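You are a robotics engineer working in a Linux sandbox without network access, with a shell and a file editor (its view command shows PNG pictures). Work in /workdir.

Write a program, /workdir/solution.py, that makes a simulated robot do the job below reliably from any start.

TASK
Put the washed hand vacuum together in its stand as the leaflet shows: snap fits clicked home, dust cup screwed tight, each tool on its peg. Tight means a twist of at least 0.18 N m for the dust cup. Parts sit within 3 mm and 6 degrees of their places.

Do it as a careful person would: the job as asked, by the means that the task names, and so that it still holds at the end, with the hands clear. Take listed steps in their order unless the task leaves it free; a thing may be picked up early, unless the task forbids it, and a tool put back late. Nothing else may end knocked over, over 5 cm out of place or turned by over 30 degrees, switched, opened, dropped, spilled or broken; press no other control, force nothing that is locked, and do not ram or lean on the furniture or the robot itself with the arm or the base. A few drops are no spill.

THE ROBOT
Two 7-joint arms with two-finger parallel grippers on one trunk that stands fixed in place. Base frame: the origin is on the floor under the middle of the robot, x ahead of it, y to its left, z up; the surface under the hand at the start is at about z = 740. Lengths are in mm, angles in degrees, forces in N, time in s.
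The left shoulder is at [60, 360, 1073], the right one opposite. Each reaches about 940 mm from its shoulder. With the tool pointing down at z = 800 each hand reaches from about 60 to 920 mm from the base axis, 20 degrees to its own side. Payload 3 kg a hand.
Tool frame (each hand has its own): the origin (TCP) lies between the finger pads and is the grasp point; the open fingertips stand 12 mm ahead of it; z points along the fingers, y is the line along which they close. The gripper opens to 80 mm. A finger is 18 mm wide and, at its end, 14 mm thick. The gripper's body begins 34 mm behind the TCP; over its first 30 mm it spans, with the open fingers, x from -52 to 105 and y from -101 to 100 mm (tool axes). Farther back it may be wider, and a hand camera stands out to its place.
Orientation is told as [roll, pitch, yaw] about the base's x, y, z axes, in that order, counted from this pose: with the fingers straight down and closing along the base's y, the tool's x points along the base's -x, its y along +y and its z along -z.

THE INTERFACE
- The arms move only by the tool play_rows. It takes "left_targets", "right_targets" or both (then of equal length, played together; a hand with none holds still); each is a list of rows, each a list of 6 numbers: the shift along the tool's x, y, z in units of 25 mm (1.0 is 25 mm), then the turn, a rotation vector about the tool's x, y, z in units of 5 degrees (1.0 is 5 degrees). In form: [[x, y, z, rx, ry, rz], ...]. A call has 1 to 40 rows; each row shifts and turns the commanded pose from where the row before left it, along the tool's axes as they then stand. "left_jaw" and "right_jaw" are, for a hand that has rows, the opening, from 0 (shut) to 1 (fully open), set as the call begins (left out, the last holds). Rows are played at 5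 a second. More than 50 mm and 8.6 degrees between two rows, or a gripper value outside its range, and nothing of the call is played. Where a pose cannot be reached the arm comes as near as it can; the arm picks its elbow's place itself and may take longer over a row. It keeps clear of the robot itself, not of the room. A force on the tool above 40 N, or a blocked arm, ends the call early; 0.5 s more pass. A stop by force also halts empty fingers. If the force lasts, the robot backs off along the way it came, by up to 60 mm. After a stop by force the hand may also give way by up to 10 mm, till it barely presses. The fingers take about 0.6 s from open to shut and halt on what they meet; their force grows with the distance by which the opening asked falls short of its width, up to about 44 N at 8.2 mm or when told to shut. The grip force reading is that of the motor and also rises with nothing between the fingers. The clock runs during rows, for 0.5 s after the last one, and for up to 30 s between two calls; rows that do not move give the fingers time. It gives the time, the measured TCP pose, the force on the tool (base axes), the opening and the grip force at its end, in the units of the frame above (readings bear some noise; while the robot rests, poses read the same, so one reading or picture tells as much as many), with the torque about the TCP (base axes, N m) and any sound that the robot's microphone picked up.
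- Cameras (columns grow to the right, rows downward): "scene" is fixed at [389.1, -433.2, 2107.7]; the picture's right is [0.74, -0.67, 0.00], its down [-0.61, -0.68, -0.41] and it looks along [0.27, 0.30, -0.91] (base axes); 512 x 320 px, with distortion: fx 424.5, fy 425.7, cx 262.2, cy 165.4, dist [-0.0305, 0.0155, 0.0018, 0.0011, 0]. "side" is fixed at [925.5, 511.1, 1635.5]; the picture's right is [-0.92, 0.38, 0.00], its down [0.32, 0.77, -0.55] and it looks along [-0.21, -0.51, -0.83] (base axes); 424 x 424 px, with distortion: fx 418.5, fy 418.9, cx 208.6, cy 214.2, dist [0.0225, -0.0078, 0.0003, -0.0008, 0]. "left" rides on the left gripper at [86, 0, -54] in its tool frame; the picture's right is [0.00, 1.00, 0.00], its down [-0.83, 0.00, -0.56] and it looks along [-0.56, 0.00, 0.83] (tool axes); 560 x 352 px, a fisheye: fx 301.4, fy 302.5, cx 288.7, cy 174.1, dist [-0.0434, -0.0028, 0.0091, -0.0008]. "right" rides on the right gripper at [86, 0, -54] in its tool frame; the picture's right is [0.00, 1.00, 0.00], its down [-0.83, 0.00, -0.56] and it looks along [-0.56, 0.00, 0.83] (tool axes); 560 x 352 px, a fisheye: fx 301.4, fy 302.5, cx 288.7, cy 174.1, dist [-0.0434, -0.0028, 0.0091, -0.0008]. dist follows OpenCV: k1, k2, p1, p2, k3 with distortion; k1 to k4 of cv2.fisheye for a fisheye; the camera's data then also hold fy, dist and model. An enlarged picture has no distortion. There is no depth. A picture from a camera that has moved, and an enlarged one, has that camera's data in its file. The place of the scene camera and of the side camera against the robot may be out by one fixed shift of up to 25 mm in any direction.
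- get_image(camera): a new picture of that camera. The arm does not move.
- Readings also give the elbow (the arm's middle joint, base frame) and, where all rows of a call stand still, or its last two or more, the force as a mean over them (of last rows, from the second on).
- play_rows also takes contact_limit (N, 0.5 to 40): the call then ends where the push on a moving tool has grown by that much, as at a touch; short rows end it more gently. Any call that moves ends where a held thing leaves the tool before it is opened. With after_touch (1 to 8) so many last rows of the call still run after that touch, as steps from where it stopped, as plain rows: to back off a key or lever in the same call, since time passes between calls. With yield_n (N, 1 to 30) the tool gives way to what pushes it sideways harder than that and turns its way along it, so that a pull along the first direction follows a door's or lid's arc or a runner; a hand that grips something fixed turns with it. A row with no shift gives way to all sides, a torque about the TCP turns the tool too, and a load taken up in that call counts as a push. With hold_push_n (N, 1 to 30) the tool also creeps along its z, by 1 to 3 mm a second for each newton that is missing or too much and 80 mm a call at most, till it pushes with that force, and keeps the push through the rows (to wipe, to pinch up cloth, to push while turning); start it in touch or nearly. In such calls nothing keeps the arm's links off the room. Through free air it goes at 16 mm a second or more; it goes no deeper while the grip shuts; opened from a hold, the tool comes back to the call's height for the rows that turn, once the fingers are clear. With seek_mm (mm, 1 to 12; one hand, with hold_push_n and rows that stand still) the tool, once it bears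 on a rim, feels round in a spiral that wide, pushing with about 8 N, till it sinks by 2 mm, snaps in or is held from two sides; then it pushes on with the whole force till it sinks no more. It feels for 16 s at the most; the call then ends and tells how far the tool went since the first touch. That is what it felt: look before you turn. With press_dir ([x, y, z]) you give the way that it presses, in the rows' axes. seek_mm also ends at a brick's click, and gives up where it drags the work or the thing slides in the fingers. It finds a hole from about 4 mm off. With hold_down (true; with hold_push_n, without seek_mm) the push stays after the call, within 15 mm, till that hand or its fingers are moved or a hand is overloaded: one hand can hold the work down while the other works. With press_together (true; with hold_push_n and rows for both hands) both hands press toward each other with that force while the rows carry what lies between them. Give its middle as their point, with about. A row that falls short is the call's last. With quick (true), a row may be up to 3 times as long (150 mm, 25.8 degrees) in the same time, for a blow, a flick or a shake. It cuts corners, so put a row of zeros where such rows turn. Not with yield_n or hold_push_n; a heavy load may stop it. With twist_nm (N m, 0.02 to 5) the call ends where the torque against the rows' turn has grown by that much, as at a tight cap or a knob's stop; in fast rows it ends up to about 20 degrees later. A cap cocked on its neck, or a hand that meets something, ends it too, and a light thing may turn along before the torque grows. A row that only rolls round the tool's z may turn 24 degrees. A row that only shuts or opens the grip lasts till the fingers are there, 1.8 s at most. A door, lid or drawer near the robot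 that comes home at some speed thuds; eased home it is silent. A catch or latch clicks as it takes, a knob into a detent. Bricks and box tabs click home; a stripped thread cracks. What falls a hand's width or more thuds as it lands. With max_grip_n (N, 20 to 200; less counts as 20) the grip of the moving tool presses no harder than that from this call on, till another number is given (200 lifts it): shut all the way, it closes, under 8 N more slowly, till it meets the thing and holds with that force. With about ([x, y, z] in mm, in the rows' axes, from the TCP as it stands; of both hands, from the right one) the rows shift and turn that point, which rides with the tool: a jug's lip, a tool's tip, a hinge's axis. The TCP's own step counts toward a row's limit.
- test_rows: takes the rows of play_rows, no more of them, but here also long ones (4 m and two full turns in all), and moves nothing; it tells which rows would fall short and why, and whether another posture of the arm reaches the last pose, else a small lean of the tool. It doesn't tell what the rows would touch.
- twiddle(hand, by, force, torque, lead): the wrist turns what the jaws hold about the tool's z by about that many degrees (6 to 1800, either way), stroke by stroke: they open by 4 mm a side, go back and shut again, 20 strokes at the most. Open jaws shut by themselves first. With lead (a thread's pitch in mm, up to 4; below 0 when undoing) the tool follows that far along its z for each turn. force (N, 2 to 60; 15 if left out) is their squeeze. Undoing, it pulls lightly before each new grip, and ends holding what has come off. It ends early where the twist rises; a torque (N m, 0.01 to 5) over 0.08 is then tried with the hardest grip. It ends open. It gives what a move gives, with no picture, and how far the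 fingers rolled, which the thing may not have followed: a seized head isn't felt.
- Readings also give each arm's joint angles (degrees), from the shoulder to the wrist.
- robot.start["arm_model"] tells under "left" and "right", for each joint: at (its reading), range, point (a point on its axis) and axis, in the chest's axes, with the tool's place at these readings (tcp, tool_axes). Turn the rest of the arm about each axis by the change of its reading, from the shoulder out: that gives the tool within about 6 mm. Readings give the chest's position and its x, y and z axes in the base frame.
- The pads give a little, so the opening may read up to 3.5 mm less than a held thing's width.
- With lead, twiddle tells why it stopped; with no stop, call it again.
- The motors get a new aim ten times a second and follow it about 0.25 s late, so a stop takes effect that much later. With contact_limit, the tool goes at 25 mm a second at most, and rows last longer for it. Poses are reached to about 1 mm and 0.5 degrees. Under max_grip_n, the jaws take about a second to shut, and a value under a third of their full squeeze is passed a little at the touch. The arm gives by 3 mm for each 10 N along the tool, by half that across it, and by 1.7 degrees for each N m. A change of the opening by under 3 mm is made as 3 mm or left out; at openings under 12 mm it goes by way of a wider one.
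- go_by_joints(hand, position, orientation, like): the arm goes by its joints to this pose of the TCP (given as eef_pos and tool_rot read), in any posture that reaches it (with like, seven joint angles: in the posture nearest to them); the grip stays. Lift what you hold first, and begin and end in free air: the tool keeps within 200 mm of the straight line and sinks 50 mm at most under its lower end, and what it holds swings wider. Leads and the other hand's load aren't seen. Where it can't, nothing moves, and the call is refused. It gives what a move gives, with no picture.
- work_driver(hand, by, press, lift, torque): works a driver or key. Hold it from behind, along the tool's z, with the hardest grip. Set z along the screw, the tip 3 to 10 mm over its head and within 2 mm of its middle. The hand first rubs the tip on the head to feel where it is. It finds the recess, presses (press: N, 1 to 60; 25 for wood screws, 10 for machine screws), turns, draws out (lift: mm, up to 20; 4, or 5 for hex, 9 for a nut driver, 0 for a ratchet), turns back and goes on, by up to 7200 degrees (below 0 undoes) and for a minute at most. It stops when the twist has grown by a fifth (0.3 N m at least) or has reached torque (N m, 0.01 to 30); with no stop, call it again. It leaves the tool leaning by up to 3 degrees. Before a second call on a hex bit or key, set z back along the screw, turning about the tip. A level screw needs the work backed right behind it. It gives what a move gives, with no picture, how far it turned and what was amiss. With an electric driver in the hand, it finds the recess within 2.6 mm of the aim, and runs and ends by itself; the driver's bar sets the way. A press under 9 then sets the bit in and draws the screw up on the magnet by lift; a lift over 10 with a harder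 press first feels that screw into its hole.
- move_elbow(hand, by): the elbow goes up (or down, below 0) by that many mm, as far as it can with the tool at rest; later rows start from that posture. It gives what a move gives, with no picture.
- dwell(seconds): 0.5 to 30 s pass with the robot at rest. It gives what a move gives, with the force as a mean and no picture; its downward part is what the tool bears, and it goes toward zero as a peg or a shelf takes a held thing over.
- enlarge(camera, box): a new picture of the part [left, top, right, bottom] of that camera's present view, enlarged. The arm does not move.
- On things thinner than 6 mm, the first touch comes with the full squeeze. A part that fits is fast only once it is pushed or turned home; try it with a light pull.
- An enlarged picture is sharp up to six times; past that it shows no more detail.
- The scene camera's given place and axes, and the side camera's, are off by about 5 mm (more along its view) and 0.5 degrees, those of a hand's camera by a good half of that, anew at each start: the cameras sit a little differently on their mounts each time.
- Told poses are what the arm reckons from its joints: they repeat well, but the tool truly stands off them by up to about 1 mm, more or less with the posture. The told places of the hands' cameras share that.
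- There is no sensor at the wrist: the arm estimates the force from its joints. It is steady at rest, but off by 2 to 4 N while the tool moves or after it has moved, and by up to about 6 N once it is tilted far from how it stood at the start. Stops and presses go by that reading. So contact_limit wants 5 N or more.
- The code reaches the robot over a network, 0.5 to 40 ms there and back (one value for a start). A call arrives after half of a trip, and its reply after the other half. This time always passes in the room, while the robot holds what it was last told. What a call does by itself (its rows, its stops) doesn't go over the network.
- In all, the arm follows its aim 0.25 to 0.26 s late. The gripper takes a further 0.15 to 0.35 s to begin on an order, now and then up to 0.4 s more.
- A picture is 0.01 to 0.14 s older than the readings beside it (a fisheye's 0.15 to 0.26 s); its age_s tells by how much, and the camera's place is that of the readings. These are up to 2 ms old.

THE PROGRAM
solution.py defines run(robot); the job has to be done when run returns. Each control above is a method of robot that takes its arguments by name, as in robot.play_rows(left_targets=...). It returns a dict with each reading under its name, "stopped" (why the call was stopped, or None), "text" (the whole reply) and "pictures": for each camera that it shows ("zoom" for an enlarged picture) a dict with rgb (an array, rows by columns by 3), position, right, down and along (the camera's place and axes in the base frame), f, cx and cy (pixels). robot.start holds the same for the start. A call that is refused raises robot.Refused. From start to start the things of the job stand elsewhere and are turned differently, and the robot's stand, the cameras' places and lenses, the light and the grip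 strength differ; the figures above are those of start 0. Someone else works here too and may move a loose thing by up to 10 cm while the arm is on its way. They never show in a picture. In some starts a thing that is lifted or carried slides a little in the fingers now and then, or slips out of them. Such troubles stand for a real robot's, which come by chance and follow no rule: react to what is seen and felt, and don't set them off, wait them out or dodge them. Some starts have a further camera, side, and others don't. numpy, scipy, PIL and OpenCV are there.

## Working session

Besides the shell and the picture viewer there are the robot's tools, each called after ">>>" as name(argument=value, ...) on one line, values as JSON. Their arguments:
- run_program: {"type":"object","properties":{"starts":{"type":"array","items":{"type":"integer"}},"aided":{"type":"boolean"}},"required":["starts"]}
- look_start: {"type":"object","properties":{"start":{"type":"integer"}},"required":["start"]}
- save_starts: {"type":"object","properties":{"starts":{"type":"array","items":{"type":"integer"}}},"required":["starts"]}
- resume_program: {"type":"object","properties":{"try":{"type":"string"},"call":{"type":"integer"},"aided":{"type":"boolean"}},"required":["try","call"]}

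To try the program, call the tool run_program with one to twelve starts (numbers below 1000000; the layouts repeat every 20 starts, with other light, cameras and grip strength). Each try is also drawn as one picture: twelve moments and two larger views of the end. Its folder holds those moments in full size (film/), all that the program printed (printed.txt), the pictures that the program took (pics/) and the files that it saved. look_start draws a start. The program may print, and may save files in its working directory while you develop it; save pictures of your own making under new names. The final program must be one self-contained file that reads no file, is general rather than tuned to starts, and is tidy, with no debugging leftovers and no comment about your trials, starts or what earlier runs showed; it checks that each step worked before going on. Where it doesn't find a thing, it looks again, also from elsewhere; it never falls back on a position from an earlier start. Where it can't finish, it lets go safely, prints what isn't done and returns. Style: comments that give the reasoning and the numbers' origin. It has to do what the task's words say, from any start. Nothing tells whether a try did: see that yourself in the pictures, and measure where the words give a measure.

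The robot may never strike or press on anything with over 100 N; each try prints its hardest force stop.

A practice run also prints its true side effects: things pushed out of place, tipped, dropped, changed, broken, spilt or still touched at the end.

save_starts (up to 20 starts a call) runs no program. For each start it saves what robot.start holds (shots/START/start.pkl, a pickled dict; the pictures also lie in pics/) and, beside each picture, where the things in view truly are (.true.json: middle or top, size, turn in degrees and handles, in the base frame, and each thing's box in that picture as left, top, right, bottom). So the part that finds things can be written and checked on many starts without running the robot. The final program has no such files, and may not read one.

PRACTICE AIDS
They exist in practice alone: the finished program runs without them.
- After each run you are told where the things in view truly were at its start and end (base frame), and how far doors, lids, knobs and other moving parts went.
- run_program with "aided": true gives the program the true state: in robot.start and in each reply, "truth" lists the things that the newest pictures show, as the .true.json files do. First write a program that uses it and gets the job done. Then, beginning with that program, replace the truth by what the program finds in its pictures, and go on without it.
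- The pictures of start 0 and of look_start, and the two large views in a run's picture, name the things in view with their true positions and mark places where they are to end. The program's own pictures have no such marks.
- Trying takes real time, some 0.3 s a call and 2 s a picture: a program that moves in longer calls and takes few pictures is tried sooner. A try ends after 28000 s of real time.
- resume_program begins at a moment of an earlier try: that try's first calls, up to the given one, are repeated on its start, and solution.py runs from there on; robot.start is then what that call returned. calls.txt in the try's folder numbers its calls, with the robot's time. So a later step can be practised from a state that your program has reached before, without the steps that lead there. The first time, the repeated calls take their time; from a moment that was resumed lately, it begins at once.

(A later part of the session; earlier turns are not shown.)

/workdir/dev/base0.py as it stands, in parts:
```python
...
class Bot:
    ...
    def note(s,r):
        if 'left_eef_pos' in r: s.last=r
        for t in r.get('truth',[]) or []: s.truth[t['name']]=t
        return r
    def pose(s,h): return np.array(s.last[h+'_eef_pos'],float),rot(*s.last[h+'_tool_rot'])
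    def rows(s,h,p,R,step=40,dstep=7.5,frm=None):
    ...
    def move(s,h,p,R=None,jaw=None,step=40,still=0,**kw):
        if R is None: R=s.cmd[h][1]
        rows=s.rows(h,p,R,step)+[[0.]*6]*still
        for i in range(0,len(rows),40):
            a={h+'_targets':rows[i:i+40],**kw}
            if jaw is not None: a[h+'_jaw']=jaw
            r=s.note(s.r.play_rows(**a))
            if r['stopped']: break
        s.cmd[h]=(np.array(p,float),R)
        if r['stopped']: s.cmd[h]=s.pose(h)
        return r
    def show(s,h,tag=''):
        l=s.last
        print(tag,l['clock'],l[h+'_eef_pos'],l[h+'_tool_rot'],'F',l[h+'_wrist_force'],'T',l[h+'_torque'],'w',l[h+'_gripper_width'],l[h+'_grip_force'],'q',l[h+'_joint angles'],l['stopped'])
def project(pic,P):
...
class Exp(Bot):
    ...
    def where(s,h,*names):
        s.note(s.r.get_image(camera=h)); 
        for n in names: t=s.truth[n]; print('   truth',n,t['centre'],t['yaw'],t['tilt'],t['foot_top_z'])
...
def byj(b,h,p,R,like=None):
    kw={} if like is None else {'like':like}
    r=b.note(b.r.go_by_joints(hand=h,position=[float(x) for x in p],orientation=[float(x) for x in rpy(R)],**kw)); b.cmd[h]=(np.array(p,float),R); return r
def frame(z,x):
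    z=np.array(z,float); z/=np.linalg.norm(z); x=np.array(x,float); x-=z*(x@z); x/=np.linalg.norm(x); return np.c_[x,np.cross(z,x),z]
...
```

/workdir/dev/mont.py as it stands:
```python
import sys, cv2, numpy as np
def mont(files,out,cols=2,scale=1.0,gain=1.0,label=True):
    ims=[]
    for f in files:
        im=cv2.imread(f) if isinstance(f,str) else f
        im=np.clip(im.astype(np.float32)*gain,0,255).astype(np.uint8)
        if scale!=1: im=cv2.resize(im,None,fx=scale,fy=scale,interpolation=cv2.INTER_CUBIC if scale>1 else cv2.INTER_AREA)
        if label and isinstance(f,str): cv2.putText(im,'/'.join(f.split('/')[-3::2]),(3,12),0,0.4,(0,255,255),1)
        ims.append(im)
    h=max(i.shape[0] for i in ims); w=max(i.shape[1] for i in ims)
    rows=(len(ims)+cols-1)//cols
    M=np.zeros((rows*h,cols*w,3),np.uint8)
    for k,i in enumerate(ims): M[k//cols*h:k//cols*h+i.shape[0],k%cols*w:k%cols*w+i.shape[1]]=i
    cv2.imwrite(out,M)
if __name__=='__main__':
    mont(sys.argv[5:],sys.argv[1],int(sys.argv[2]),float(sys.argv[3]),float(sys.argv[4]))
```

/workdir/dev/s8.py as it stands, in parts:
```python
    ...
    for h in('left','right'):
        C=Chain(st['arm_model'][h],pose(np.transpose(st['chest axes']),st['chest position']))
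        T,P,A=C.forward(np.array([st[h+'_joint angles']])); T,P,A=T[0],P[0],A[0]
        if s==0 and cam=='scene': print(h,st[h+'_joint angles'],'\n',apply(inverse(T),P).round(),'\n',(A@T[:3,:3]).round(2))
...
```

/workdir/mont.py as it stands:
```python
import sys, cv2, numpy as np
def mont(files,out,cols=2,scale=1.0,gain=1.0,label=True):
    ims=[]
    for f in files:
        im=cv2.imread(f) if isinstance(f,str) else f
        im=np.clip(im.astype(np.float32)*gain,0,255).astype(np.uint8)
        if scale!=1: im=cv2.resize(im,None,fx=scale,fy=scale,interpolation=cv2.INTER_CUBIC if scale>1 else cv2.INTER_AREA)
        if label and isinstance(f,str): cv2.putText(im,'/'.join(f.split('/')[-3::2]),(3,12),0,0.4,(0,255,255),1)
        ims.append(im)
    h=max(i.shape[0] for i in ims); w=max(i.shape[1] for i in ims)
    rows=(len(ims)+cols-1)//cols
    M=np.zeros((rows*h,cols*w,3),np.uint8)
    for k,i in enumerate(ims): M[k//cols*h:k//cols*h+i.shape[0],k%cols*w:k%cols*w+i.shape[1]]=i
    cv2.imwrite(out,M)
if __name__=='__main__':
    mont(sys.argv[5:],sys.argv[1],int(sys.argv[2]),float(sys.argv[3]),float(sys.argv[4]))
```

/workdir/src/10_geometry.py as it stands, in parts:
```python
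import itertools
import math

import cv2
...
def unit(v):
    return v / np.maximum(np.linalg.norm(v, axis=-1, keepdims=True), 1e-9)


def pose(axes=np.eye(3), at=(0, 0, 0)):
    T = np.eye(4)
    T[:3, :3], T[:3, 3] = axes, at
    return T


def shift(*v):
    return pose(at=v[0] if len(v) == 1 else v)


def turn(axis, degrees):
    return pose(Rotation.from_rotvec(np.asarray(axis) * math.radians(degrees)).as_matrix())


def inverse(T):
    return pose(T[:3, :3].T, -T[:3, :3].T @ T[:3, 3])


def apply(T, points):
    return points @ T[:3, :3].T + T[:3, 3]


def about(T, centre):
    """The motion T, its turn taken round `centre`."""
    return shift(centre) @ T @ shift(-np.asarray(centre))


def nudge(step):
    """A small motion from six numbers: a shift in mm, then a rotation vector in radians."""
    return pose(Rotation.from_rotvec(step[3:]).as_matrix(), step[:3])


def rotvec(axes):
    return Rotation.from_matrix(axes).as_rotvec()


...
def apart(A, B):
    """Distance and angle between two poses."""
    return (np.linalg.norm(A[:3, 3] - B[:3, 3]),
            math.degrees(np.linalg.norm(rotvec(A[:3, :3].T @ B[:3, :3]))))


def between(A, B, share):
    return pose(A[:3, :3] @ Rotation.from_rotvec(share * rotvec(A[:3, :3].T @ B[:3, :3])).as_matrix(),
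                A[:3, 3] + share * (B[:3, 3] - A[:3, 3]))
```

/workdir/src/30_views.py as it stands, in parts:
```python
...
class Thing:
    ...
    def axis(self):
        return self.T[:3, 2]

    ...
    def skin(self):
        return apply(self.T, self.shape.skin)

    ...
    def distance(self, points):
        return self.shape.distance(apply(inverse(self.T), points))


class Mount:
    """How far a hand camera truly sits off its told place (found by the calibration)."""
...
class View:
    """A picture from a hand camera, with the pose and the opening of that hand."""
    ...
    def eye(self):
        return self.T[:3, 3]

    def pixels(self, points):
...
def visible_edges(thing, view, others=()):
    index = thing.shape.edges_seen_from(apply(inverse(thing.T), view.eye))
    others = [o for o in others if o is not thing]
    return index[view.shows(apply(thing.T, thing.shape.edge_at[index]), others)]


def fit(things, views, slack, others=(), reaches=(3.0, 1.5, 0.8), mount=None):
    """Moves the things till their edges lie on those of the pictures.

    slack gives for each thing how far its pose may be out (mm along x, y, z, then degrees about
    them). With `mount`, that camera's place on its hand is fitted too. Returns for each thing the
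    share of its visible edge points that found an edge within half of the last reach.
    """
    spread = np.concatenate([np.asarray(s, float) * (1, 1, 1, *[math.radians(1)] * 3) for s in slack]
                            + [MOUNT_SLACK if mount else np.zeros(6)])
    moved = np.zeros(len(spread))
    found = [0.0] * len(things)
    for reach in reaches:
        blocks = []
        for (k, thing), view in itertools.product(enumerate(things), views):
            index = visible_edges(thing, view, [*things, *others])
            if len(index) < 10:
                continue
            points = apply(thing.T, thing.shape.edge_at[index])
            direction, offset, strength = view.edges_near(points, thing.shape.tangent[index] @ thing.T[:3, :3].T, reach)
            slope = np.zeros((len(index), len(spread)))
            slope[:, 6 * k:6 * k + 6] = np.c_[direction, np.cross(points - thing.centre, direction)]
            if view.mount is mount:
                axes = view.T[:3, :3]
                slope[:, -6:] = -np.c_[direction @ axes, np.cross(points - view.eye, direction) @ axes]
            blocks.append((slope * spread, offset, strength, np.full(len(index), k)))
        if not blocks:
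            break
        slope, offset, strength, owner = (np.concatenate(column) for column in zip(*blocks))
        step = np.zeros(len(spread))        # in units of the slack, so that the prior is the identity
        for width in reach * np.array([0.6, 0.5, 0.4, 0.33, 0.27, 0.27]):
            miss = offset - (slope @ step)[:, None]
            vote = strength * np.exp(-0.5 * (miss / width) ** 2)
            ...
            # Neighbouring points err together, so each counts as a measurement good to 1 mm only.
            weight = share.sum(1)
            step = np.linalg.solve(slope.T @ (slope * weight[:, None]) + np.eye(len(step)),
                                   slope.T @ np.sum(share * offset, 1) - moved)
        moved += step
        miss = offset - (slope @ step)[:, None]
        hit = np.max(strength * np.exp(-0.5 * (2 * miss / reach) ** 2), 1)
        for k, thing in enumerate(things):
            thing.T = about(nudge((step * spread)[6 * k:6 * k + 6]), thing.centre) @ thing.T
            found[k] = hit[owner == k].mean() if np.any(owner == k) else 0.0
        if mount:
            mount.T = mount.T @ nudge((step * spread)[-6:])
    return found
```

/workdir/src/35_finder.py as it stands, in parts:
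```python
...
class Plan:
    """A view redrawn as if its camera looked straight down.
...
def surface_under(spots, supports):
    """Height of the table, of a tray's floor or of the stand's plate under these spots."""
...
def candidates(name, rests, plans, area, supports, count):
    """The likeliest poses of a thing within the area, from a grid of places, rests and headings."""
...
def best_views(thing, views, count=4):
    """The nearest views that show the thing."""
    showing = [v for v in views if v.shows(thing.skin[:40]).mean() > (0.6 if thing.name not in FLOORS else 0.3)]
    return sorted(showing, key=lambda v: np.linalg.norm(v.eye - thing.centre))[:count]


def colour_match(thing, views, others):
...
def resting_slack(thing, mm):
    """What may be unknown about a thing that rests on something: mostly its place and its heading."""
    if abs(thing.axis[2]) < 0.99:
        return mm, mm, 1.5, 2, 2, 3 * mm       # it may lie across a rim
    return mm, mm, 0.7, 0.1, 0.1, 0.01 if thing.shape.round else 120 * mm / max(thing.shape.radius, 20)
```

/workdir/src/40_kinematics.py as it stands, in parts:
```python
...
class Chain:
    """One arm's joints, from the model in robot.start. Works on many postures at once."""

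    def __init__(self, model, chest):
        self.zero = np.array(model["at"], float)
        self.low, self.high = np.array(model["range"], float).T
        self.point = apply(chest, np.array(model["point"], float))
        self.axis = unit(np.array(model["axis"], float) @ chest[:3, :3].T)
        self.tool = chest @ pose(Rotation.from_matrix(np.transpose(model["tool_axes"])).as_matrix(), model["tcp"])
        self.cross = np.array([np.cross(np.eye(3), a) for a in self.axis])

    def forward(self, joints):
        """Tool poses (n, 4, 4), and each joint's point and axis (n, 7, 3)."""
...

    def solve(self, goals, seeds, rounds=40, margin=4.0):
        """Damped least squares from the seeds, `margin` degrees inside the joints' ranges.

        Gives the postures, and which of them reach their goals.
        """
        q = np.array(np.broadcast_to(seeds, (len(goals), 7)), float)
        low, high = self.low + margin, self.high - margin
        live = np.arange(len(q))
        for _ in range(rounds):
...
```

```bash
cd /workdir; cat > src/26_parts.py <<'E'
# onto: what the part is lined up with. seat: height of its foot over the stand's underside when it is
# home. travel: how far above that it first reaches over what is there. snaps: it has to be pressed.
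# pinches: heights on the part at which the pads may take it, best first; a second number is the
# heading along which the fingers must close on a flat nozzle.
Part = namedtuple("Part", "onto seat travel snaps pinches")
PARTS = dict(       # in the leaflet's order; the tools from the outermost peg in, so none is reached over
    battery=Part("stand", 20, 26, False, (46, 36, 26)),
    motor=Part("battery", 78, 10, True, (48, 38, 28, 18)),
    ring=Part("motor", 133, 27, False, (-0.5, 7.8)),
    filter=Part("motor", 148, 12, True, (24, 17, 31)),
    foam=Part("filter", 148, 40, False, (30, 22)),
    strainer=Part("foam", 148, 40, False, (34, 24)),
    cup=Part("motor", 142, 51, False, (50, 40, 28, 18)),
    cone=Part("cup", 201, 10, True, (8.5, 35.5)),
    mattress=Part("stand", 20, 21, False, ((56, 90), (56, 0))),
    brush=Part("stand", 20, 21, False, (40, 17)),
    crevice=Part("stand", 20, 21, False, ((70, 0), (58, 0), (76, 0))),
    tube=Part("stand", 20, 21, False, (72, 91.5, 56)))
CUP_THREAD = 4.0        # mm: the thread's pitch, and about how far the cup sinks from its first turn to tight

TABLE_Z = 740.0
FLOORS = dict(tray=6, stand=20)                 # how high things stand on these
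BOSS_SEAT = 12                                  # the ring waits on a boss, this far over its tray's floor
WORK_AREA = ((450, 960), (-620, 620))           # x and y of the table within the arms' reach
OVERHEAD = 865.0                                # above this, no loose part can be met (the tube is 100 mm tall)


E
cat > src/27_hand.py <<'E'
# ======================================================================================
# The hand's own shape, in its tool frame
# ======================================================================================

DOWN = pose(np.diag([-1.0, 1.0, -1.0]))     # the tool at roll, pitch and yaw zero
PAD = 6.0               # parts are pinched this far ahead of the TCP, so the fingertips overhang by 6 mm only
MOUNT_SLACK = np.array([3, 3, 5, 0.006, 0.006, 0.006])      # a hand camera's told error: mm, then radians

# Boxes as [low corner, high corner]: the palm, a bracket, the camera and its rod.
BODY_BOXES = np.array([[[-22, -101, -108], [22, 101, -34]], [[-52, -17, -82], [-22, 17, -44]],
                       [[72, -15, -82], [110, 15, -44]], [[22, -8, -98], [80, 8, -64]]], float)
# One finger from its pad's face outward: it grows wider and thicker toward the palm.
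FINGER_BOXES = np.array([[[-9, 0, -6.5], [9, 14, 12]], [[-10.5, 3, -22], [10.5, 22, -6.5]],
                         [[-13, 3, -34], [13, 27, -22]]], float)
# Balls as (x, y, z, radius) for the wrist. The arms are mirror images, so its bump is on both sides here.
WRIST_BALLS = np.array([[0, 0, -125, 48], [-38, 38, -128, 36], [-38, -38, -128, 36], [0, 0, -170, 52], [0, 0, -215, 52]])


def finger_boxes(opening):
    one = FINGER_BOXES + (0, opening / 2, 0)
    return np.concatenate([one, np.sort(one * (1, -1, 1), axis=1)])


def box_balls(boxes, spacing, margin):
    """Small balls all over the boxes' faces; their radius is the distance to keep."""
    balls = []
    for low, high in boxes:
        marks = [np.linspace(a, b, math.ceil((b - a) / spacing) + 1) for a, b in zip(low, high)]
        grid = np.stack(np.meshgrid(*marks), -1).reshape(-1, 3)
        faces = grid[np.any(np.isclose(grid, low) | np.isclose(grid, high), 1)]
        balls.append(np.c_[faces, np.full(len(faces), margin)])
    return np.concatenate(balls)


@functools.lru_cache(maxsize=None)
def hand_balls(opening):
    """The whole hand. Parts are known to about 1 mm; the body, far from the pinch, gets more room."""
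    return np.concatenate([box_balls(finger_boxes(opening), 6, 1.2), box_balls(BODY_BOXES, 11, 5),
                           WRIST_BALLS + (0, 0, 0, 5)])


def placed(balls, poses):
    """Balls given in the tool frame, at each of the tool's poses."""
    centres = balls[:, :3] @ poses[:, :3, :3].transpose(0, 2, 1) + poses[:, None, :3, 3]
    return np.concatenate([centres, np.broadcast_to(balls[:, 3:], (*centres.shape[:2], 1))], 2)


def raised(T, mm):
    return shift(0, 0, mm) @ T


E
python - <<'E'
p='/workdir/src/10_geometry.py'; s=open(p).read()
s=s.replace('import itertools\nimport math\n','import functools\nimport itertools\nimport math\nfrom collections import namedtuple\n')
open(p,'w').write(s)
p='/workdir/src/30_views.py'; s=open(p).read()
s=s.replace('def fit(things, views, slack, others=(), reaches=(3.0, 1.5, 0.8), mount=None):','def fit(things, views, slack, others=(), reaches=(3.0, 1.5, 0.8), mount=None, axes=np.eye(3)):')
s=s.replace('''(mm along x, y, z, then degrees about
    them). With''','''(mm along the three axes, then degrees
    about them). With''')
s=s.replace('''np.c_[direction, np.cross(points - thing.centre, direction)]
            if view.mount is mount:
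                axes = view.T[:3, :3]
                slope[:, -6:] = -np.c_[direction @ axes, np.cross(points - view.eye, direction) @ axes]''','''np.c_[direction @ axes, np.cross(points - thing.centre, direction) @ axes]
            if view.mount is mount:
                own = view.T[:3, :3]
                slope[:, -6:] = -np.c_[direction @ own, np.cross(points - view.eye, direction) @ own]''')
s=s.replace('''            thing.T = about(nudge((step * spread)[6 * k:6 * k + 6]), thing.centre) @ thing.T''','''            change = (step * spread)[6 * k:6 * k + 6].reshape(2, 3) @ axes.T
            thing.T = about(nudge(change.ravel()), thing.centre) @ thing.T''')
open(p,'w').write(s)
p='/workdir/src/40_kinematics.py'; s=open(p).read()
s=s.replace('''    def __init__(self, model, chest):
''','''    def __init__(self, model, chest, outward):
        self.outward = outward
''')
s=s.replace('''    def solve(self''','''    def link_balls(self, joints):
        """Balls (n, 9, 4) round the arm from the wrist to the upper arm, with 10 mm to spare."""
        T, points, axes = self.forward(joints)
        wrist, elbow = points[:, 5], points[:, 3]
        back, plate = unit(elbow - wrist), -self.outward * axes[:, 5]       # the forearm bulges to one side
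        balls = [(wrist, 60), ((wrist + T[:, :3, 3] - 207 * T[:, :3, 2]) / 2, 55), (wrist + 82 * plate, 50),
                 (wrist + 82 * plate + 70 * back, 45), (wrist + 65 * plate + 145 * back, 50),
                 (wrist + 25 * plate + 220 * back, 60), (wrist + 300 * back, 70), (elbow, 75),
                 ((elbow + points[:, 1]) / 2, 80)]
        return np.stack([np.c_[centre, np.full(len(centre), radius + 10)] for centre, radius in balls], 1)

    def solve(self''')
open(p,'w').write(s)
E
cat > src/50_arm.py <<'E'
# ======================================================================================
# Driving the arms
# ======================================================================================

class Trouble(Exception):
    """A step didn't go as it should. The job then looks round afresh and tries again."""


class Link:
    """The line to the robot. It keeps the latest readings and all that the microphone has heard."""

    def __init__(self, robot):
        self.robot, self.readings, self.sounds = robot, robot.start, []

    def call(self, control, **arguments):
        try:
            reply = getattr(self.robot, control)(**arguments)
        except self.robot.Refused as refusal:
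            raise Trouble(f"{control} was refused: {refusal}") from None
        if "left_eef_pos" in reply:
            self.readings = reply
        for line in reply["text"].splitlines():
            if line.startswith("heard:"):
                self.sounds += line[6:].replace(",", " ").split()
        return reply


class Arm:
    STILL = [0.0] * 6

    def __init__(self, link, side):
        start = link.robot.start
        self.link, self.side, self.outward = link, side, 1 if side == "left" else -1
        self.chain = Chain(start["arm_model"][side], pose(np.transpose(start["chest axes"]), start["chest position"]),
                           self.outward)
        self.mount = Mount()
        self.first_view = View(start["pictures"][side], self.mount, self.T, self.opening)
        self.held, self.grip, self.held_width = None, None, None      # the part's name, its pose in the tool, its width

    def reading(self, name):
        return np.array(self.link.readings[f"{self.side}_{name}"], float)

    @property
    def T(self):
        return pose(Rotation.from_euler("xyz", self.reading("tool_rot"), degrees=True).as_matrix(),
                    self.reading("eef_pos")) @ DOWN

    @property
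    def joints(self):
        return self.reading("joint angles")

    @property
    def force(self):
        return self.reading("wrist_force")

    @property
    def opening(self):
        return float(self.reading("gripper_width"))

    @property
    def load(self):
        return Thing(self.held, self.T @ self.grip)

    def balls(self):
        """The hand and what it holds, in the tool frame."""
        balls = hand_balls(round(self.opening))
        if self.held:
            balls = np.concatenate([balls, np.c_[apply(self.grip, SHAPES[self.held].skin[:200]), np.full(200, 3)]])
        return balls

    def play(self, rows, opening=None, **options):
        """Plays rows; gives the reason if they were stopped."""
        if opening is not None:
            options[self.side + "_jaw"] = float(np.clip(opening / 80, 0, 1))
        for k in range(0, len(rows), 40):
            stopped = self.link.call("play_rows", **{self.side + "_targets": rows[k:k + 40]}, **options)["stopped"]
            if stopped:
                return stopped
        return None

    def jaws(self, opening, **options):
        self.play([self.STILL] * 4, opening, **options)

    def line(self, goal, pace=20.0, turn_pace=6.0, **limits):
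        """Moves the aim by the step from the tool's pose to the goal, `pace` mm a row, and lets the arm settle."""
        start = self.T
        mm, degrees = apart(start, goal)
        count = max(1, math.ceil(mm / pace), math.ceil(degrees / turn_pace))
        marks = [between(start, goal, k / count) for k in range(count + 1)]
        steps = [inverse(a) @ b for a, b in zip(marks, marks[1:])]
        rows = [np.r_[T[:3, 3] / 25, np.degrees(rotvec(T[:3, :3])) / 5].tolist() for T in steps]
        return self.play(rows + [self.STILL] * 3, **limits)

    def must_go_on(self, stopped):
        """Whether a move is to be taken up again after this stop. Soft parts seem to leave the tool when they don't."""
        if stopped and "left the tool" not in stopped:
            raise Trouble(f"the {self.side} arm was {stopped}")
        if self.held and self.opening < self.held_width - 4:
            name, self.held = self.held, None
            raise Trouble(f"the {name} slipped out of the fingers")
        return bool(stopped)

    def reach(self, goal, within=0.3, **options):
        """Goes to the goal in a straight line through free air, and corrects what it falls short."""
        for _ in range(4):
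            mm, degrees = apart(self.T, goal)
            if mm < within and degrees < within:
                return
            self.must_go_on(self.line(goal, **options))
        if apart(self.T, goal)[0] > within + 2:
            raise Trouble(f"the {self.side} arm can't reach its goal")

    def hop(self, goal, posture):
        """Goes to the goal by the joints, ending in about that posture."""
        R = (goal @ DOWN)[:3, :3]
        yaw = math.atan2(R[1, 0], R[0, 0])
        rest = turn(Z, -math.degrees(yaw))[:3, :3] @ R      # taken apart this way, a level tool is no special case
        angles = np.degrees([math.atan2(-rest[1, 2], rest[1, 1]), math.atan2(-rest[2, 0], rest[0, 0]), yaw])
        for _ in range(3):
            if not self.must_go_on(self.link.call("go_by_joints", hand=self.side, position=goal[:3, 3].tolist(),
                                                  orientation=angles.tolist(), like=posture.tolist())["stopped"]):
                return

    def look(self, points=None):
        """A picture from this hand's camera: all of it, or enlarged round the given points."""
        if points is None:
            picture = self.link.call("get_image", camera=self.side)["pictures"][self.side]
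        else:
            # The camera rides with the tool, so the first picture tells where in the frame a point is.
            uv = self.first_view.pixels(apply(self.first_view.tool @ inverse(self.T), points))
            size = np.array(self.first_view.rgb.shape[1::-1])
            low, high = np.clip(uv.min(0), 0, size), np.clip(uv.max(0), 0, size)
            half = np.clip((high - low).max() / 2 + 15, 45, size[1] // 2 - 1)
            middle = np.clip((low + high) / 2, half, size - half)
            box = [int(v) for v in (*(middle - half), *(middle + half))]
            picture = self.link.call("enlarge", camera=self.side, box=box)["pictures"]["zoom"]
        return View(picture, self.mount, self.T, self.opening)


E
cat > src/60_bench.py <<'E'
# ======================================================================================
# The map of the table
# ======================================================================================

class Bench:
    # A rating is the share of edges found times the match of colours. A thing's true pose rates 0.2
    # to 0.6; empty places rate under 0.15, and a wrong pose of the right thing up to 0.25.
    FOUND, SURE = 0.14, 0.3

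    def __init__(self):
        self.things = {}        # by name: the stand, the trays, the ring's boss, and each part that isn't in a hand
        self.seated = []        # the parts that are in their places

    def others(self, thing):
        """What may hide a thing."""
        return [t for t in self.things.values() if t is not thing and t.name != "tray"
                and np.linalg.norm(t.centre - thing.centre) < t.shape.bound + thing.shape.bound + 120]

    def loose(self):
        return [name for name in PARTS if name in self.things and name not in self.seated]

    def supports(self):
        return [t for t in self.things.values() if t.name in FLOORS]

    def seat(self, name):
        """Where the part belongs: on its peg, or on the axis of what it goes onto."""
        T = self.things["stand"].T @ shift(PEG_X.get(name, SOCKET_X), 0, PARTS[name].seat)
        if PARTS[name].onto != "stand":
            T[:2, 3] = self.things[PARTS[name].onto].centre[:2]
        return T

    def clearance(self, balls, skip=()):
        """For each set of balls (n, m, 4), the least room between it and anything on the map."""
        points, radius = balls[..., :3].reshape(-1, 3), balls[..., 3].ravel()
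        gap = points[:, 2] - TABLE_Z
        if "stand" in self.things:
            # The leaflet, 420 mm wide and 265 mm high, leans back behind the stand: this wedge holds it.
            x, y, z = (points - self.things["stand"].T[:3, 3]).T
            gap = np.minimum(gap, np.maximum(np.maximum((155 + 0.7 * z - x) / 1.22, np.abs(y) - 330), z - 270))
        low, high = points.min(0) - radius.max() - 20, points.max(0) + radius.max() + 20
        for name, thing in self.things.items():
            centre, bound = thing.centre, thing.shape.bound
            if name not in skip and np.all((centre + bound > low) & (centre - bound < high)):
                near = np.flatnonzero(points[:, 2] - radius < thing.skin[:, 2].max() + 20)
                near = near[np.linalg.norm(points[near] - centre, axis=1) - radius[near] < bound + 20]
                gap[near] = np.minimum(gap[near], thing.distance(points[near]))
        return (gap - radius).reshape(balls.shape[:2]).min(1)

    def rate(self, thing, views, reaches=(4, 2.5, 1.5), slack=None):
        """Fits a thing to plain views, and tells how well its edges and its colours are borne out."""
        others = self.others(thing)
        edges, = fit([thing], views, [slack or resting_slack(thing, 3)], others, reaches)
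        return edges * colour_match(thing, views, others)

    def find_supports(self, views):
        """Puts the stand and the two trays on the map."""
        plans, found = [Plan(view, 12) for view in views], {}
        for name, keys in (("stand", ["stand"]), ("tray", ["first tray", "second tray"])):
            rated = [(self.rate(t, best_views(t, views, 6), (12, 7, 4, 2.5), (8, 8, 0.01, 0.01, 0.01, 4)), t)
                     for t in candidates(name, [np.eye(4)], plans, WORK_AREA, [], 3 * len(keys))]
            for rating, thing in sorted(rated, key=lambda item: -item[0]):
                if keys and rating > self.FOUND and all(np.linalg.norm(thing.centre - t.centre) > 150 for t in found.values()):
                    found[keys.pop(0)] = thing
        if "stand" not in found:
            raise Trouble("the stand isn't to be seen")
        if "stand" in self.things:      # what is in the stand goes with it
            for name in self.seated:
                self.things[name].T = found["stand"].T @ inverse(self.things["stand"].T) @ self.things[name].T
        self.things.update(found)

    def find_parts(self, names, views):
        """Searches the views for these parts and puts those that it finds on the map."""
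        for name in names:
            self.things.pop(name, None)
        plans, rated = [Plan(view, 4) for view in views], []
        for name in names:
            rests = SHAPES[name].rests()
            for some in (rests[:1], rests[1:]):      # the slow search for fallen parts only if need be
                if not any(rating > self.SURE and thing.name == name for rating, thing in rated):
                    rated += [(self.rate(t, best_views(t, views)), t)
                              for t in candidates(name, some, plans, WORK_AREA, self.supports(), 4)]
        # The best ratings go first, and no two things can be in the same place.
        for rating, thing in sorted(rated, key=lambda item: -item[0]):
            taken = [t for t in self.things.values() if t.name in PARTS]
            if rating > self.FOUND and thing.name not in self.things and not any(
                    t.distance(thing.skin).min() < -3 or np.linalg.norm(t.centre - thing.centre) < 15 for t in taken):
                self.things[thing.name] = thing
        ring = self.things.get("ring")
        if "ring" in names and ring and ring.foot > surface_under(ring.centre, self.supports()) + BOSS_SEAT / 2:
            self.things["boss"] = Thing("boss", raised(ring.T, -BOSS_SEAT))

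    def calibrate(self, views):
        """Finds how the hand cameras truly sit, from things whose sizes and heights are known."""
        things = [t for t in self.things.values() if t.name != "boss" and t.axis[2] > 0.99]
        slack = [(3, 3, 0.01, 0.01, 0.01, 0.01 if t.shape.round else 2) for t in things]
        for mount in dict.fromkeys(view.mount for view in views):
            fit(things, [v for v in views if v.mount is mount], slack, reaches=(6, 4, 2.5, 1.5), mount=mount)

    def free_spots(self, thing):
        """Places where a part can be stood for a while: on the trays, and on the table before the stand."""
        stand = self.things["stand"].T
        before = -stand[:3, 1] * np.sign(stand[0, 1])
        spots = [stand[:3, 3] + 125 * before + along * stand[:3, 0] for along in (0, -70, 70)]
        spots += [apply(t.T, np.array([x, y, 0.0])) for t in self.supports() if t.name == "tray"
                  for x in (-60, 0, 60) for y in (-85, -30, 30, 85)]
        spots = np.array([(*spot[:2], surface_under(spot, self.supports())) for spot in spots])
        room = np.array([min(t.distance(spot + (0, 0, 14)) for name, t in self.things.items()
                             if name != thing.name and t.name != "tray") for spot in spots])
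        # Room for a finger beside the part; the roomiest of the near places first.
        order = np.argsort(np.linalg.norm(spots - stand[:3, 3], axis=1) - 3 * np.minimum(room, 70))
        return [shift(spots[k]) for k in order if room[k] > thing.shape.radius + 22]


E
cat > src/70_planner.py <<'E'
# ======================================================================================
# Planning grasps and paths
# ======================================================================================

# T: the tool in the part's frame. width: of the part between the pads.
Grasp = namedtuple("Grasp", "cost T width")
# Where a hand takes or leaves a part: the part's pose, how far above it the hand arrives, and in what posture.
Station = namedtuple("Station", "cost part rise posture room")
Move = namedtuple("Move", "cost arm grasp source target")

EASY_POSTURE = np.array([0, 25, 0, 100, 0, 55, 0.0])        # elbow up, hand down over the table
# Starts for the search of postures: the forearm rolled either way, the hand rolled either way.
SEEDS = np.array([EASY_POSTURE + (0, 0, 0, 0, forearm, 0, hand) for forearm in (0, -115, 115) for hand in (-135, -30, 70)])
RING_DROP = 10.0        # the ring is let go this far up the neck, where the fingertips are still above the motor's body


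def grasp_at(name, height, lean, closing=0):
    """Pinches the part at that height, the hand leaning from its axis; above zero, the camera is the upper side."""
    T = shift(0, 0, height) @ turn(Z, closing) @ turn(Y, lean) @ DOWN @ shift(0, 0, -PAD)
    x, y, z = apply(inverse(T), SHAPES[name].edge_at).T
    return Grasp(0.5 * (abs(lean) / 45) ** 1.5, T, 2 * np.abs(y[(np.abs(x) < 9) & (z > -6.5) & (z < 12)]).max())


@functools.lru_cache(maxsize=None)
def grasps_for(name):
    """The grasps that suit a part, cheapest first: straight from above is best."""
    grasps = []
    for rank, pinch in enumerate(PARTS[name].pinches):
        height, *closing = np.atleast_1d(pinch)
        for lean in (0, -10, 10) if name == "ring" else range(-90, 91, 10):
            grasp = grasp_at(name, height, lean, *closing)
            palm = box_balls(BODY_BOXES[:1], 6, 4)
            if SHAPES[name].distance(apply(grasp.T, palm[:, :3])).min() > 4:
                grasps.append(grasp._replace(cost=grasp.cost + (2.0 if name == "ring" else 0.2) * rank))
    return sorted(grasps, key=lambda grasp: grasp.cost)


def posture_cost(chain, joints):
    """Postures near a joint's limit, or with the arm stretched, leave no room for corrections."""
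    spare = np.minimum(joints - chain.low, chain.high - joints)
    return (np.sum(np.maximum(1 - spare / 25, 0) ** 2, 1) + np.maximum((60 - joints[:, 3]) / 22, 0) ** 2
            + 0.1 * np.sum(((joints - EASY_POSTURE) / 90) ** 2, 1))


def postures_for(chain, goals, seeds=SEEDS):
    """The best posture for each goal, and its cost (infinite if out of reach)."""
    joints, reached = chain.solve(np.repeat(goals, len(seeds), 0), np.tile(seeds, (len(goals), 1)), 25, margin=8)
    cost = np.where(reached & (joints[:, 3] > 35), posture_cost(chain, joints), np.inf).reshape(len(goals), -1)
    return joints.reshape(len(goals), -1, 7)[np.arange(len(goals)), cost.argmin(1)], cost.min(1)


class Planner:
    RISES = np.array([0, 12, 28, 48, 72, 100, 130, 165, 200])       # heights at which the way down is checked

    def __init__(self, bench, arms):
        self.bench, self.arms = bench, arms

    def stations(self, name, parts, grasp, opening, least_rise=0, arms=None, steepest=95, skip=None):
        """Of these poses of a part, the best for each arm to come straight down on with this grasp.

        Gives a dict from arm to Station, without the arms that can't do it.
        """
        tools = parts @ grasp.T
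        tilt = np.degrees(np.arccos(np.clip(-tools[:, 2, 2], -1, 1)))
        hand, skip = hand_balls(round(opening)), skip or (name,)
        balls = placed(hand, tools)
        fits = tilt <= steepest
        if fits.any():
            fits[fits] = self.bench.clearance(balls[fits], skip) > 0
        if not fits.any():
            return {}
        parts, tools, tilt, balls = parts[fits], tools[fits], tilt[fits], balls[fits]
        room = np.array([self.bench.clearance(balls + (0, 0, rise, 0), skip) for rise in self.RISES])
        lowest = np.minimum((balls[..., 2] - balls[..., 3]).min(1), Thing(name, parts[0]).foot)
        # The hand arrives above all loose parts, and with room to spare for the swing of a move by the joints.
        free = (lowest + self.RISES[:, None] > OVERHEAD) & (self.RISES[:, None] >= least_rise) & (room > 12)
        level = free.argmax(0)
        room = np.where(free.any(0), np.minimum.accumulate(room)[level, np.arange(len(level))], -1)
        cost = 2 * np.maximum(1 - room / 8, 0) ** 2 + 0.3 * (tilt / 45) ** 2 + np.where(room > 0, 0, np.inf)
        hovers = tools.copy()
        hovers[:, 2, 3] += self.RISES[level]
        best = {}
        for arm in arms or self.arms:
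            low, strain = postures_for(arm.chain, tools)
            high, reached = arm.chain.solve(hovers, low, margin=8)
            links = np.concatenate([arm.chain.link_balls(low), arm.chain.link_balls(high)], 1)
            good = reached & (np.abs(high - low).max(1) < 45) & (high[:, 3] > 35) & (self.bench.clearance(links) > 0)
            total = np.where(good, cost + (strain + posture_cost(arm.chain, high)) / 2, np.inf)
            k = total.argmin()
            if total[k] < np.inf:
                best[arm] = Station(total[k], parts[k], self.RISES[level[k]], high[k], room[k])
        return best

    @staticmethod
    def alike(name, T, any_heading=False):
        """The poses of a part that can't be told from T (or, for a free place, any heading)."""
        step = 15 if SHAPES[name].round or any_heading else 180
        turns = [turn(Z, degrees) for degrees in range(0, 360, step)]
        if name in ("ring", "foam") and T[2, 2] < 0.5:      # these are the same either way up
            flipped = T @ about(turn(X, 180), SHAPES[name].middle)
            return np.array([S @ t for S in (T, flipped) for t in turns])
        return np.array([T @ t for t in turns])

    def move(self, name, source, target, to_seat, worst=np.inf):
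        """The cheapest way for one hand to take the part at `source` and leave it at `target`, or None."""
        best = None
        sources, targets = self.alike(name, source), self.alike(name, target, not to_seat)
        for grasp in grasps_for(name):
            if grasp.cost + 0.5 > min(worst, best.cost if best else np.inf):
                break
            takes = self.stations(name, sources, grasp, grasp.width + 10, 48, steepest=72)
            leaves = takes and self.stations(name, targets, grasp, grasp.width + 7,
                                             PARTS[name].travel + 22 if to_seat else 28, list(takes))
            for arm, leave in leaves.items():
                cost = grasp.cost + takes[arm].cost + leave.cost
                if cost < min(worst, best.cost if best else np.inf):
                    best = Move(cost, arm, grasp, takes[arm], leave)
        return best

    def release_pose(self, name):
        return raised(self.bench.seat(name), RING_DROP if name == "ring" else 0)

    def first_move(self, name):
        """What to do next to get the part to its seat: (the part to move, the move, whether it ends at the seat)."""
        things = self.bench.things
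        part, seat = things[name], self.release_pose(name)
        direct = self.move(name, part.T, seat, True)
        # Standing the part somewhere else first is worth it only if the direct move is a poor one.
        limit = direct.cost - 2 if direct else np.inf
        if limit > 2.5:
            for spot in self.bench.free_spots(part)[:4]:
                onward = self.move(name, spot, seat, True, limit - 1)
                there = onward and self.move(name, part.T, spot, False, limit - onward.cost)
                if there:
                    return name, there, False
        if direct:
            return name, direct, True
        # Perhaps a neighbour is in the way: the nearest that can be moved is set aside.
        for other in sorted(self.bench.loose(), key=lambda n: things[n].distance(part.skin).min()):
            if other not in (name, "ring") and things[other].distance(part.skin).min() < 70:
                for spot in [s for s in self.bench.free_spots(things[other]) if np.linalg.norm(s[:3, 3] - part.centre) > 130][:3]:
                    aside = self.move(other, things[other].T, spot, False)
                    if aside:
                        return other, aside, False
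        raise Trouble(f"no hand can get at the {name}")

    def path(self, arm, goal, posture):
        """Postures to pass on a free way to the goal: straight in the joints if that is clear, else round about."""
        start, balls = arm.joints, arm.balls()
        other = next(a for a in self.arms if a is not arm)
        beside = np.concatenate([other.chain.link_balls(other.joints[None])[0], placed(other.balls()[::12], other.T[None])[0]])

        def clear(a, b):
            joints = np.linspace(a, b, math.ceil(np.abs(b - a).max() / 2.5) + 2)
            tools = arm.chain.forward(joints)[0]
            hand, links = placed(balls, tools), arm.chain.link_balls(joints)
            both = np.concatenate([hand[:, ::12], links], 1)
            between_arms = (np.linalg.norm(both[:, :, None, :3] - beside[:, :3], axis=3) - both[..., 3:] - beside[:, 3])
            room = np.min([self.bench.clearance(np.concatenate([hand, links], 1)), between_arms.min((1, 2)) - 10,
                           (hand[..., 2] - hand[..., 3]).min(1) - OVERHEAD + 15,
                           (hand[..., 0] - hand[..., 3]).min(1) - 230], 0)       # the trunk is behind that
            # The way may be no tighter than its two ends, and keeps 25 mm of room where it is far from both.
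            far = [np.linalg.norm(tools[:, :3, 3] - T[:3, 3], axis=1) for T in (arm.T, goal)]
            wanted = np.minimum(25, np.minimum(*(np.minimum(end_room, 10) - 5 + mm / 8
                                                 for end_room, mm in zip(ends or (room[0], room[-1]), far))))
            return np.all(room > wanted), (room[0], room[-1])

        ends = None
        straight, ends = clear(start, posture)
        if straight:
            return [start, posture]
        ways = [[start, EASY_POSTURE + (0, -25, 0, 15, 0, 10, (start[6] + posture[6]) / 2), posture]]
        for height in (930, 980, 1030, 1080, 1130):
            ups, reached = arm.chain.solve(np.array([raised(T, max(height - T[2, 3], 0)) for T in (arm.T, goal)]),
                                           np.array([start, posture]))
            if reached.all():
                ways += [[start, ups[0], posture], [start, ups[1], posture], [start, *ups, posture],
                         [start, ups[0], ways[0][1], ups[1], posture]]
        random = np.random.default_rng(0)
        ways += [[start, np.clip((start + posture) / 2 + random.normal((0, -15, 0, 0, 0, 0, 0), 25),
                                 arm.chain.low + 10, arm.chain.high - 10), posture] for _ in range(80)]
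        for way in sorted(ways, key=lambda way: np.linalg.norm(np.diff(way, axis=0) * (2, 2, 2, 2, 1, 1, 0.5), axis=1).sum()):
            if all(clear(a, b)[0] for a, b in zip(way, way[1:])):
                return way
        raise Trouble(f"no free way for the {arm.side} arm")


E
cat > dev/defs.py <<'E'
import sys,pickle,time,glob; sys.path.insert(0,'dev')
from mont import mont
for f in sorted(glob.glob('src/[1-9]*.py')): exec(compile(open(f).read(),f,'exec'))
NAMES={'battery pack':'battery','motor unit':'motor','sealing ring':'ring','pleated filter':'filter','foam sleeve':'foam','mesh strainer':'strainer','dust cup':'cup','nose cone':'cone','extension tube':'tube','crevice nozzle':'crevice','dusting brush':'brush','mattress nozzle':'mattress','vacuum stand':'stand','vacuum parts tray':'tray','nozzle tray':'tray'}
def draw(view,things,others=(),gain=1.0,col=(0,255,0),im=None,r=7):
    if im is None: im=(255*(view.rgb[...,::-1]/255.)**.8).astype(np.uint8).copy()
    for t in things:
        i=visible_edges(t,view,[*things,*others])
        for u,v in view.pixels(apply(t.T,t.shape.edge_at[i])): cv2.circle(im,(int(round(u*16)),int(round(v*16))),r,col,-1,cv2.LINE_AA,4)
    return im
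def load(s):
    T,out,st=pickle.load(open(glob.glob('runs/02[34]_start%d/views.pkl'%s)[0],'rb')); M={'left':Mount(),'right':Mount()}
    return T,[View(p,M[h],pose(pr[1],pr[0]),w) for n,h,p,pr,w in out],M,st
class FakeRobot:
    def __init__(s,st): s.start=st
    class Refused(Exception): pass
E
cat > dev/s9.py <<'E'
exec(open('dev/defs.py').read())
for s in map(int,sys.argv[1:]):
    T,V,M,st=load(s); t0=time.time(); B=Bench()
    B.find_supports(V); B.calibrate(V); t1=time.time(); B.find_parts(list(PARTS),V); t2=time.time(); B.calibrate(V)
    err={NAMES[n]:(B.things[NAMES[n]].centre-t['centre']) if NAMES[n] in B.things else np.full(3,99) for n,t in T.items() if NAMES.get(n) in PARTS}
    E=np.array(list(err.values()))
    print(s,'t',round(t1-t0),round(t2-t1),round(time.time()-t2),'mean',E.mean(0).round(1),'sd',E.std(0).round(1),[(k,e.round(1).tolist()) for k,e in err.items() if np.linalg.norm(e)>2.5],[k for k in PARTS if k in B.things and B.things[k].axis[2]<.9],'boss' in B.things,flush=True)
    pickle.dump({k:(t.name,t.T) for k,t in B.things.items()},open('dev/map%d.pkl'%s,'wb'))
E
export OMP_NUM_THREADS=1 OPENBLAS_NUM_THREADS=1; python dev/s9.py $(seq 100 109) > dev/a.txt & python dev/s9.py $(seq 110 119) > dev/b.txt; wait; cat dev/a.txt dev/b.txt
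```

```text
100 t 8 27 5 mean [-0.8  1.2  0.6] sd [0.7 0.7 0.7] [('battery', [-0.5, 2.7, 0.1]), ('foam', [-1.7, 1.8, 0.5]), ('strainer', [-2.0, 1.5, 0.9])] ['motor', 'filter', 'cup'] True
101 t 7 23 7 mean [-0.5 -0.7  0.9] sd [0.6 1.8 1. ] [('ring', [-0.4, 2.7, -1.4]), ('strainer', [0.0, -2.7, 2.0]), ('motor', [0.0, -4.9, 2.8])] ['filter', 'cup'] True
102 t 9 41 7 mean [0.3 0.5 0.8] sd [0.4 0.8 0.3] [] ['motor', 'filter', 'cup'] True
103 t 9 22 6 mean [-0.2  0.7  0.8] sd [0.6 1.  0.5] [('battery', [0.2, 3.3, 0.2])] ['motor', 'filter'] True
104 t 8 26 5 mean [0.1 1.7 0.7] sd [0.8 1.8 0.4] [('battery', [0.4, 5.2, 0.2]), ('ring', [0.7, 2.7, 0.9]), ('strainer', [-0.6, 3.9, 1.0]), ('motor', [0.6, 4.6, 0.3])] ['filter', 'cup'] True
105 t 9 22 6 mean [-1.   1.9  0.8] sd [1.  0.9 0.5] [('battery', [-0.6, 3.6, 0.4]), ('ring', [-1.8, 2.2, 0.8]), ('foam', [-1.8, 3.2, 0.8]), ('strainer', [-2.2, 2.6, 1.0]), ('motor', [-1.8, 2.5, 0.8])] ['filter'] True
106 t 6 24 7 mean [-0.5  0.   0.7] sd [0.6 0.6 0.6] [] ['motor', 'filter', 'cup'] True
107 t 10 24 5 mean [-0.2  0.4  1.2] sd [0.5 0.8 0.4] [('battery', [-0.7, 2.5, 0.5])] ['motor', 'filter', 'cup'] True
108 t 8 21 6 mean [0.2 0.2 0.8] sd [0.4 2.1 1.4] [('battery', [0.7, 4.1, -0.1]), ('ring', [0.2, 5.5, -2.5]), ('strainer', [0.1, -0.8, 3.5])] ['filter', 'cup'] True
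109 t 8 17 7 mean [-0.1  0.1  0.5] sd [0.6 0.8 0.4] [] ['filter'] True
110 t 8 26 5 mean [0.  1.6 0.7] sd [0.8 1.8 0.7] [('battery', [1.9, 5.6, 0.4]), ('foam', [-1.1, 2.5, 0.1]), ('strainer', [-0.8, 4.5, 0.5])] ['motor', 'filter', 'cup'] True
111 t 6 30 7 mean [-1.  1.  1.] sd [0.6 1.1 1.6] [('battery', [-1.3, 3.8, 0.3]), ('ring', [-1.6, 0.3, -3.7]), ('foam', [-1.5, 3.0, 1.2]), ('strainer', [-1.4, 0.4, 3.2]), ('crevice', [-1.4, 1.0, 2.1]), ('motor', [-1.7, 1.5, 1.2])] ['ring', 'filter', 'cup'] True
112 t 12 27 7 mean [0.2 0.9 0.5] sd [0.4 1.3 0.4] [('battery', [-0.5, 3.5, 0.0]), ('foam', [0.0, 3.4, 0.3])] ['motor', 'filter'] True
113 t 9 27 6 mean [-0.4  0.2  0.6] sd [0.5 1.4 0.4] [('battery', [-1.1, 4.1, -0.0])] ['motor', 'filter', 'cup'] True
114 t 8 22 6 mean [0.3 0.9 0.4] sd [0.6 0.7 0.3] [('battery', [1.6, 1.8, 0.6]), ('motor', [0.5, 2.4, 0.6])] ['filter'] True
115 t 7 30 10 mean [-0.3  1.3  1.1] sd [0.7 1.9 0.8] [('battery', [-1.8, 5.7, 0.4]), ('foam', [0.2, 4.6, 1.3]), ('strainer', [-1.3, 1.0, 2.1])] ['motor', 'filter'] True
116 t 8 38 5 mean [0.  1.5 0.6] sd [0.5 1.6 0.3] [('battery', [-0.4, 4.4, 0.1]), ('foam', [-0.3, 2.3, 1.0]), ('strainer', [-1.0, 4.8, 0.7])] ['motor', 'filter', 'cup'] True
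117 t 6 26 6 mean [0.1 0.5 1.5] sd [0.4 1.7 0.5] [('battery', [0.4, 5.0, 0.4]), ('foam', [-0.3, 1.6, 2.5])] ['motor', 'filter'] True
118 t 10 30 6 mean [0.2 0.9 0.7] sd [0.6 1.2 0.6] [('battery', [0.9, 2.9, 0.7]), ('ring', [0.7, 3.5, -0.2])] ['motor', 'filter', 'cup'] True
119 t 7 28 6 mean [-0.4  1.4  1.3] sd [0.8 1.5 0.4] [('battery', [-1.5, 5.1, 0.8]), ('foam', [-2.2, 1.8, 1.3]), ('strainer', [-1.1, 3.6, 1.4])] ['motor', 'filter', 'cup'] True
```

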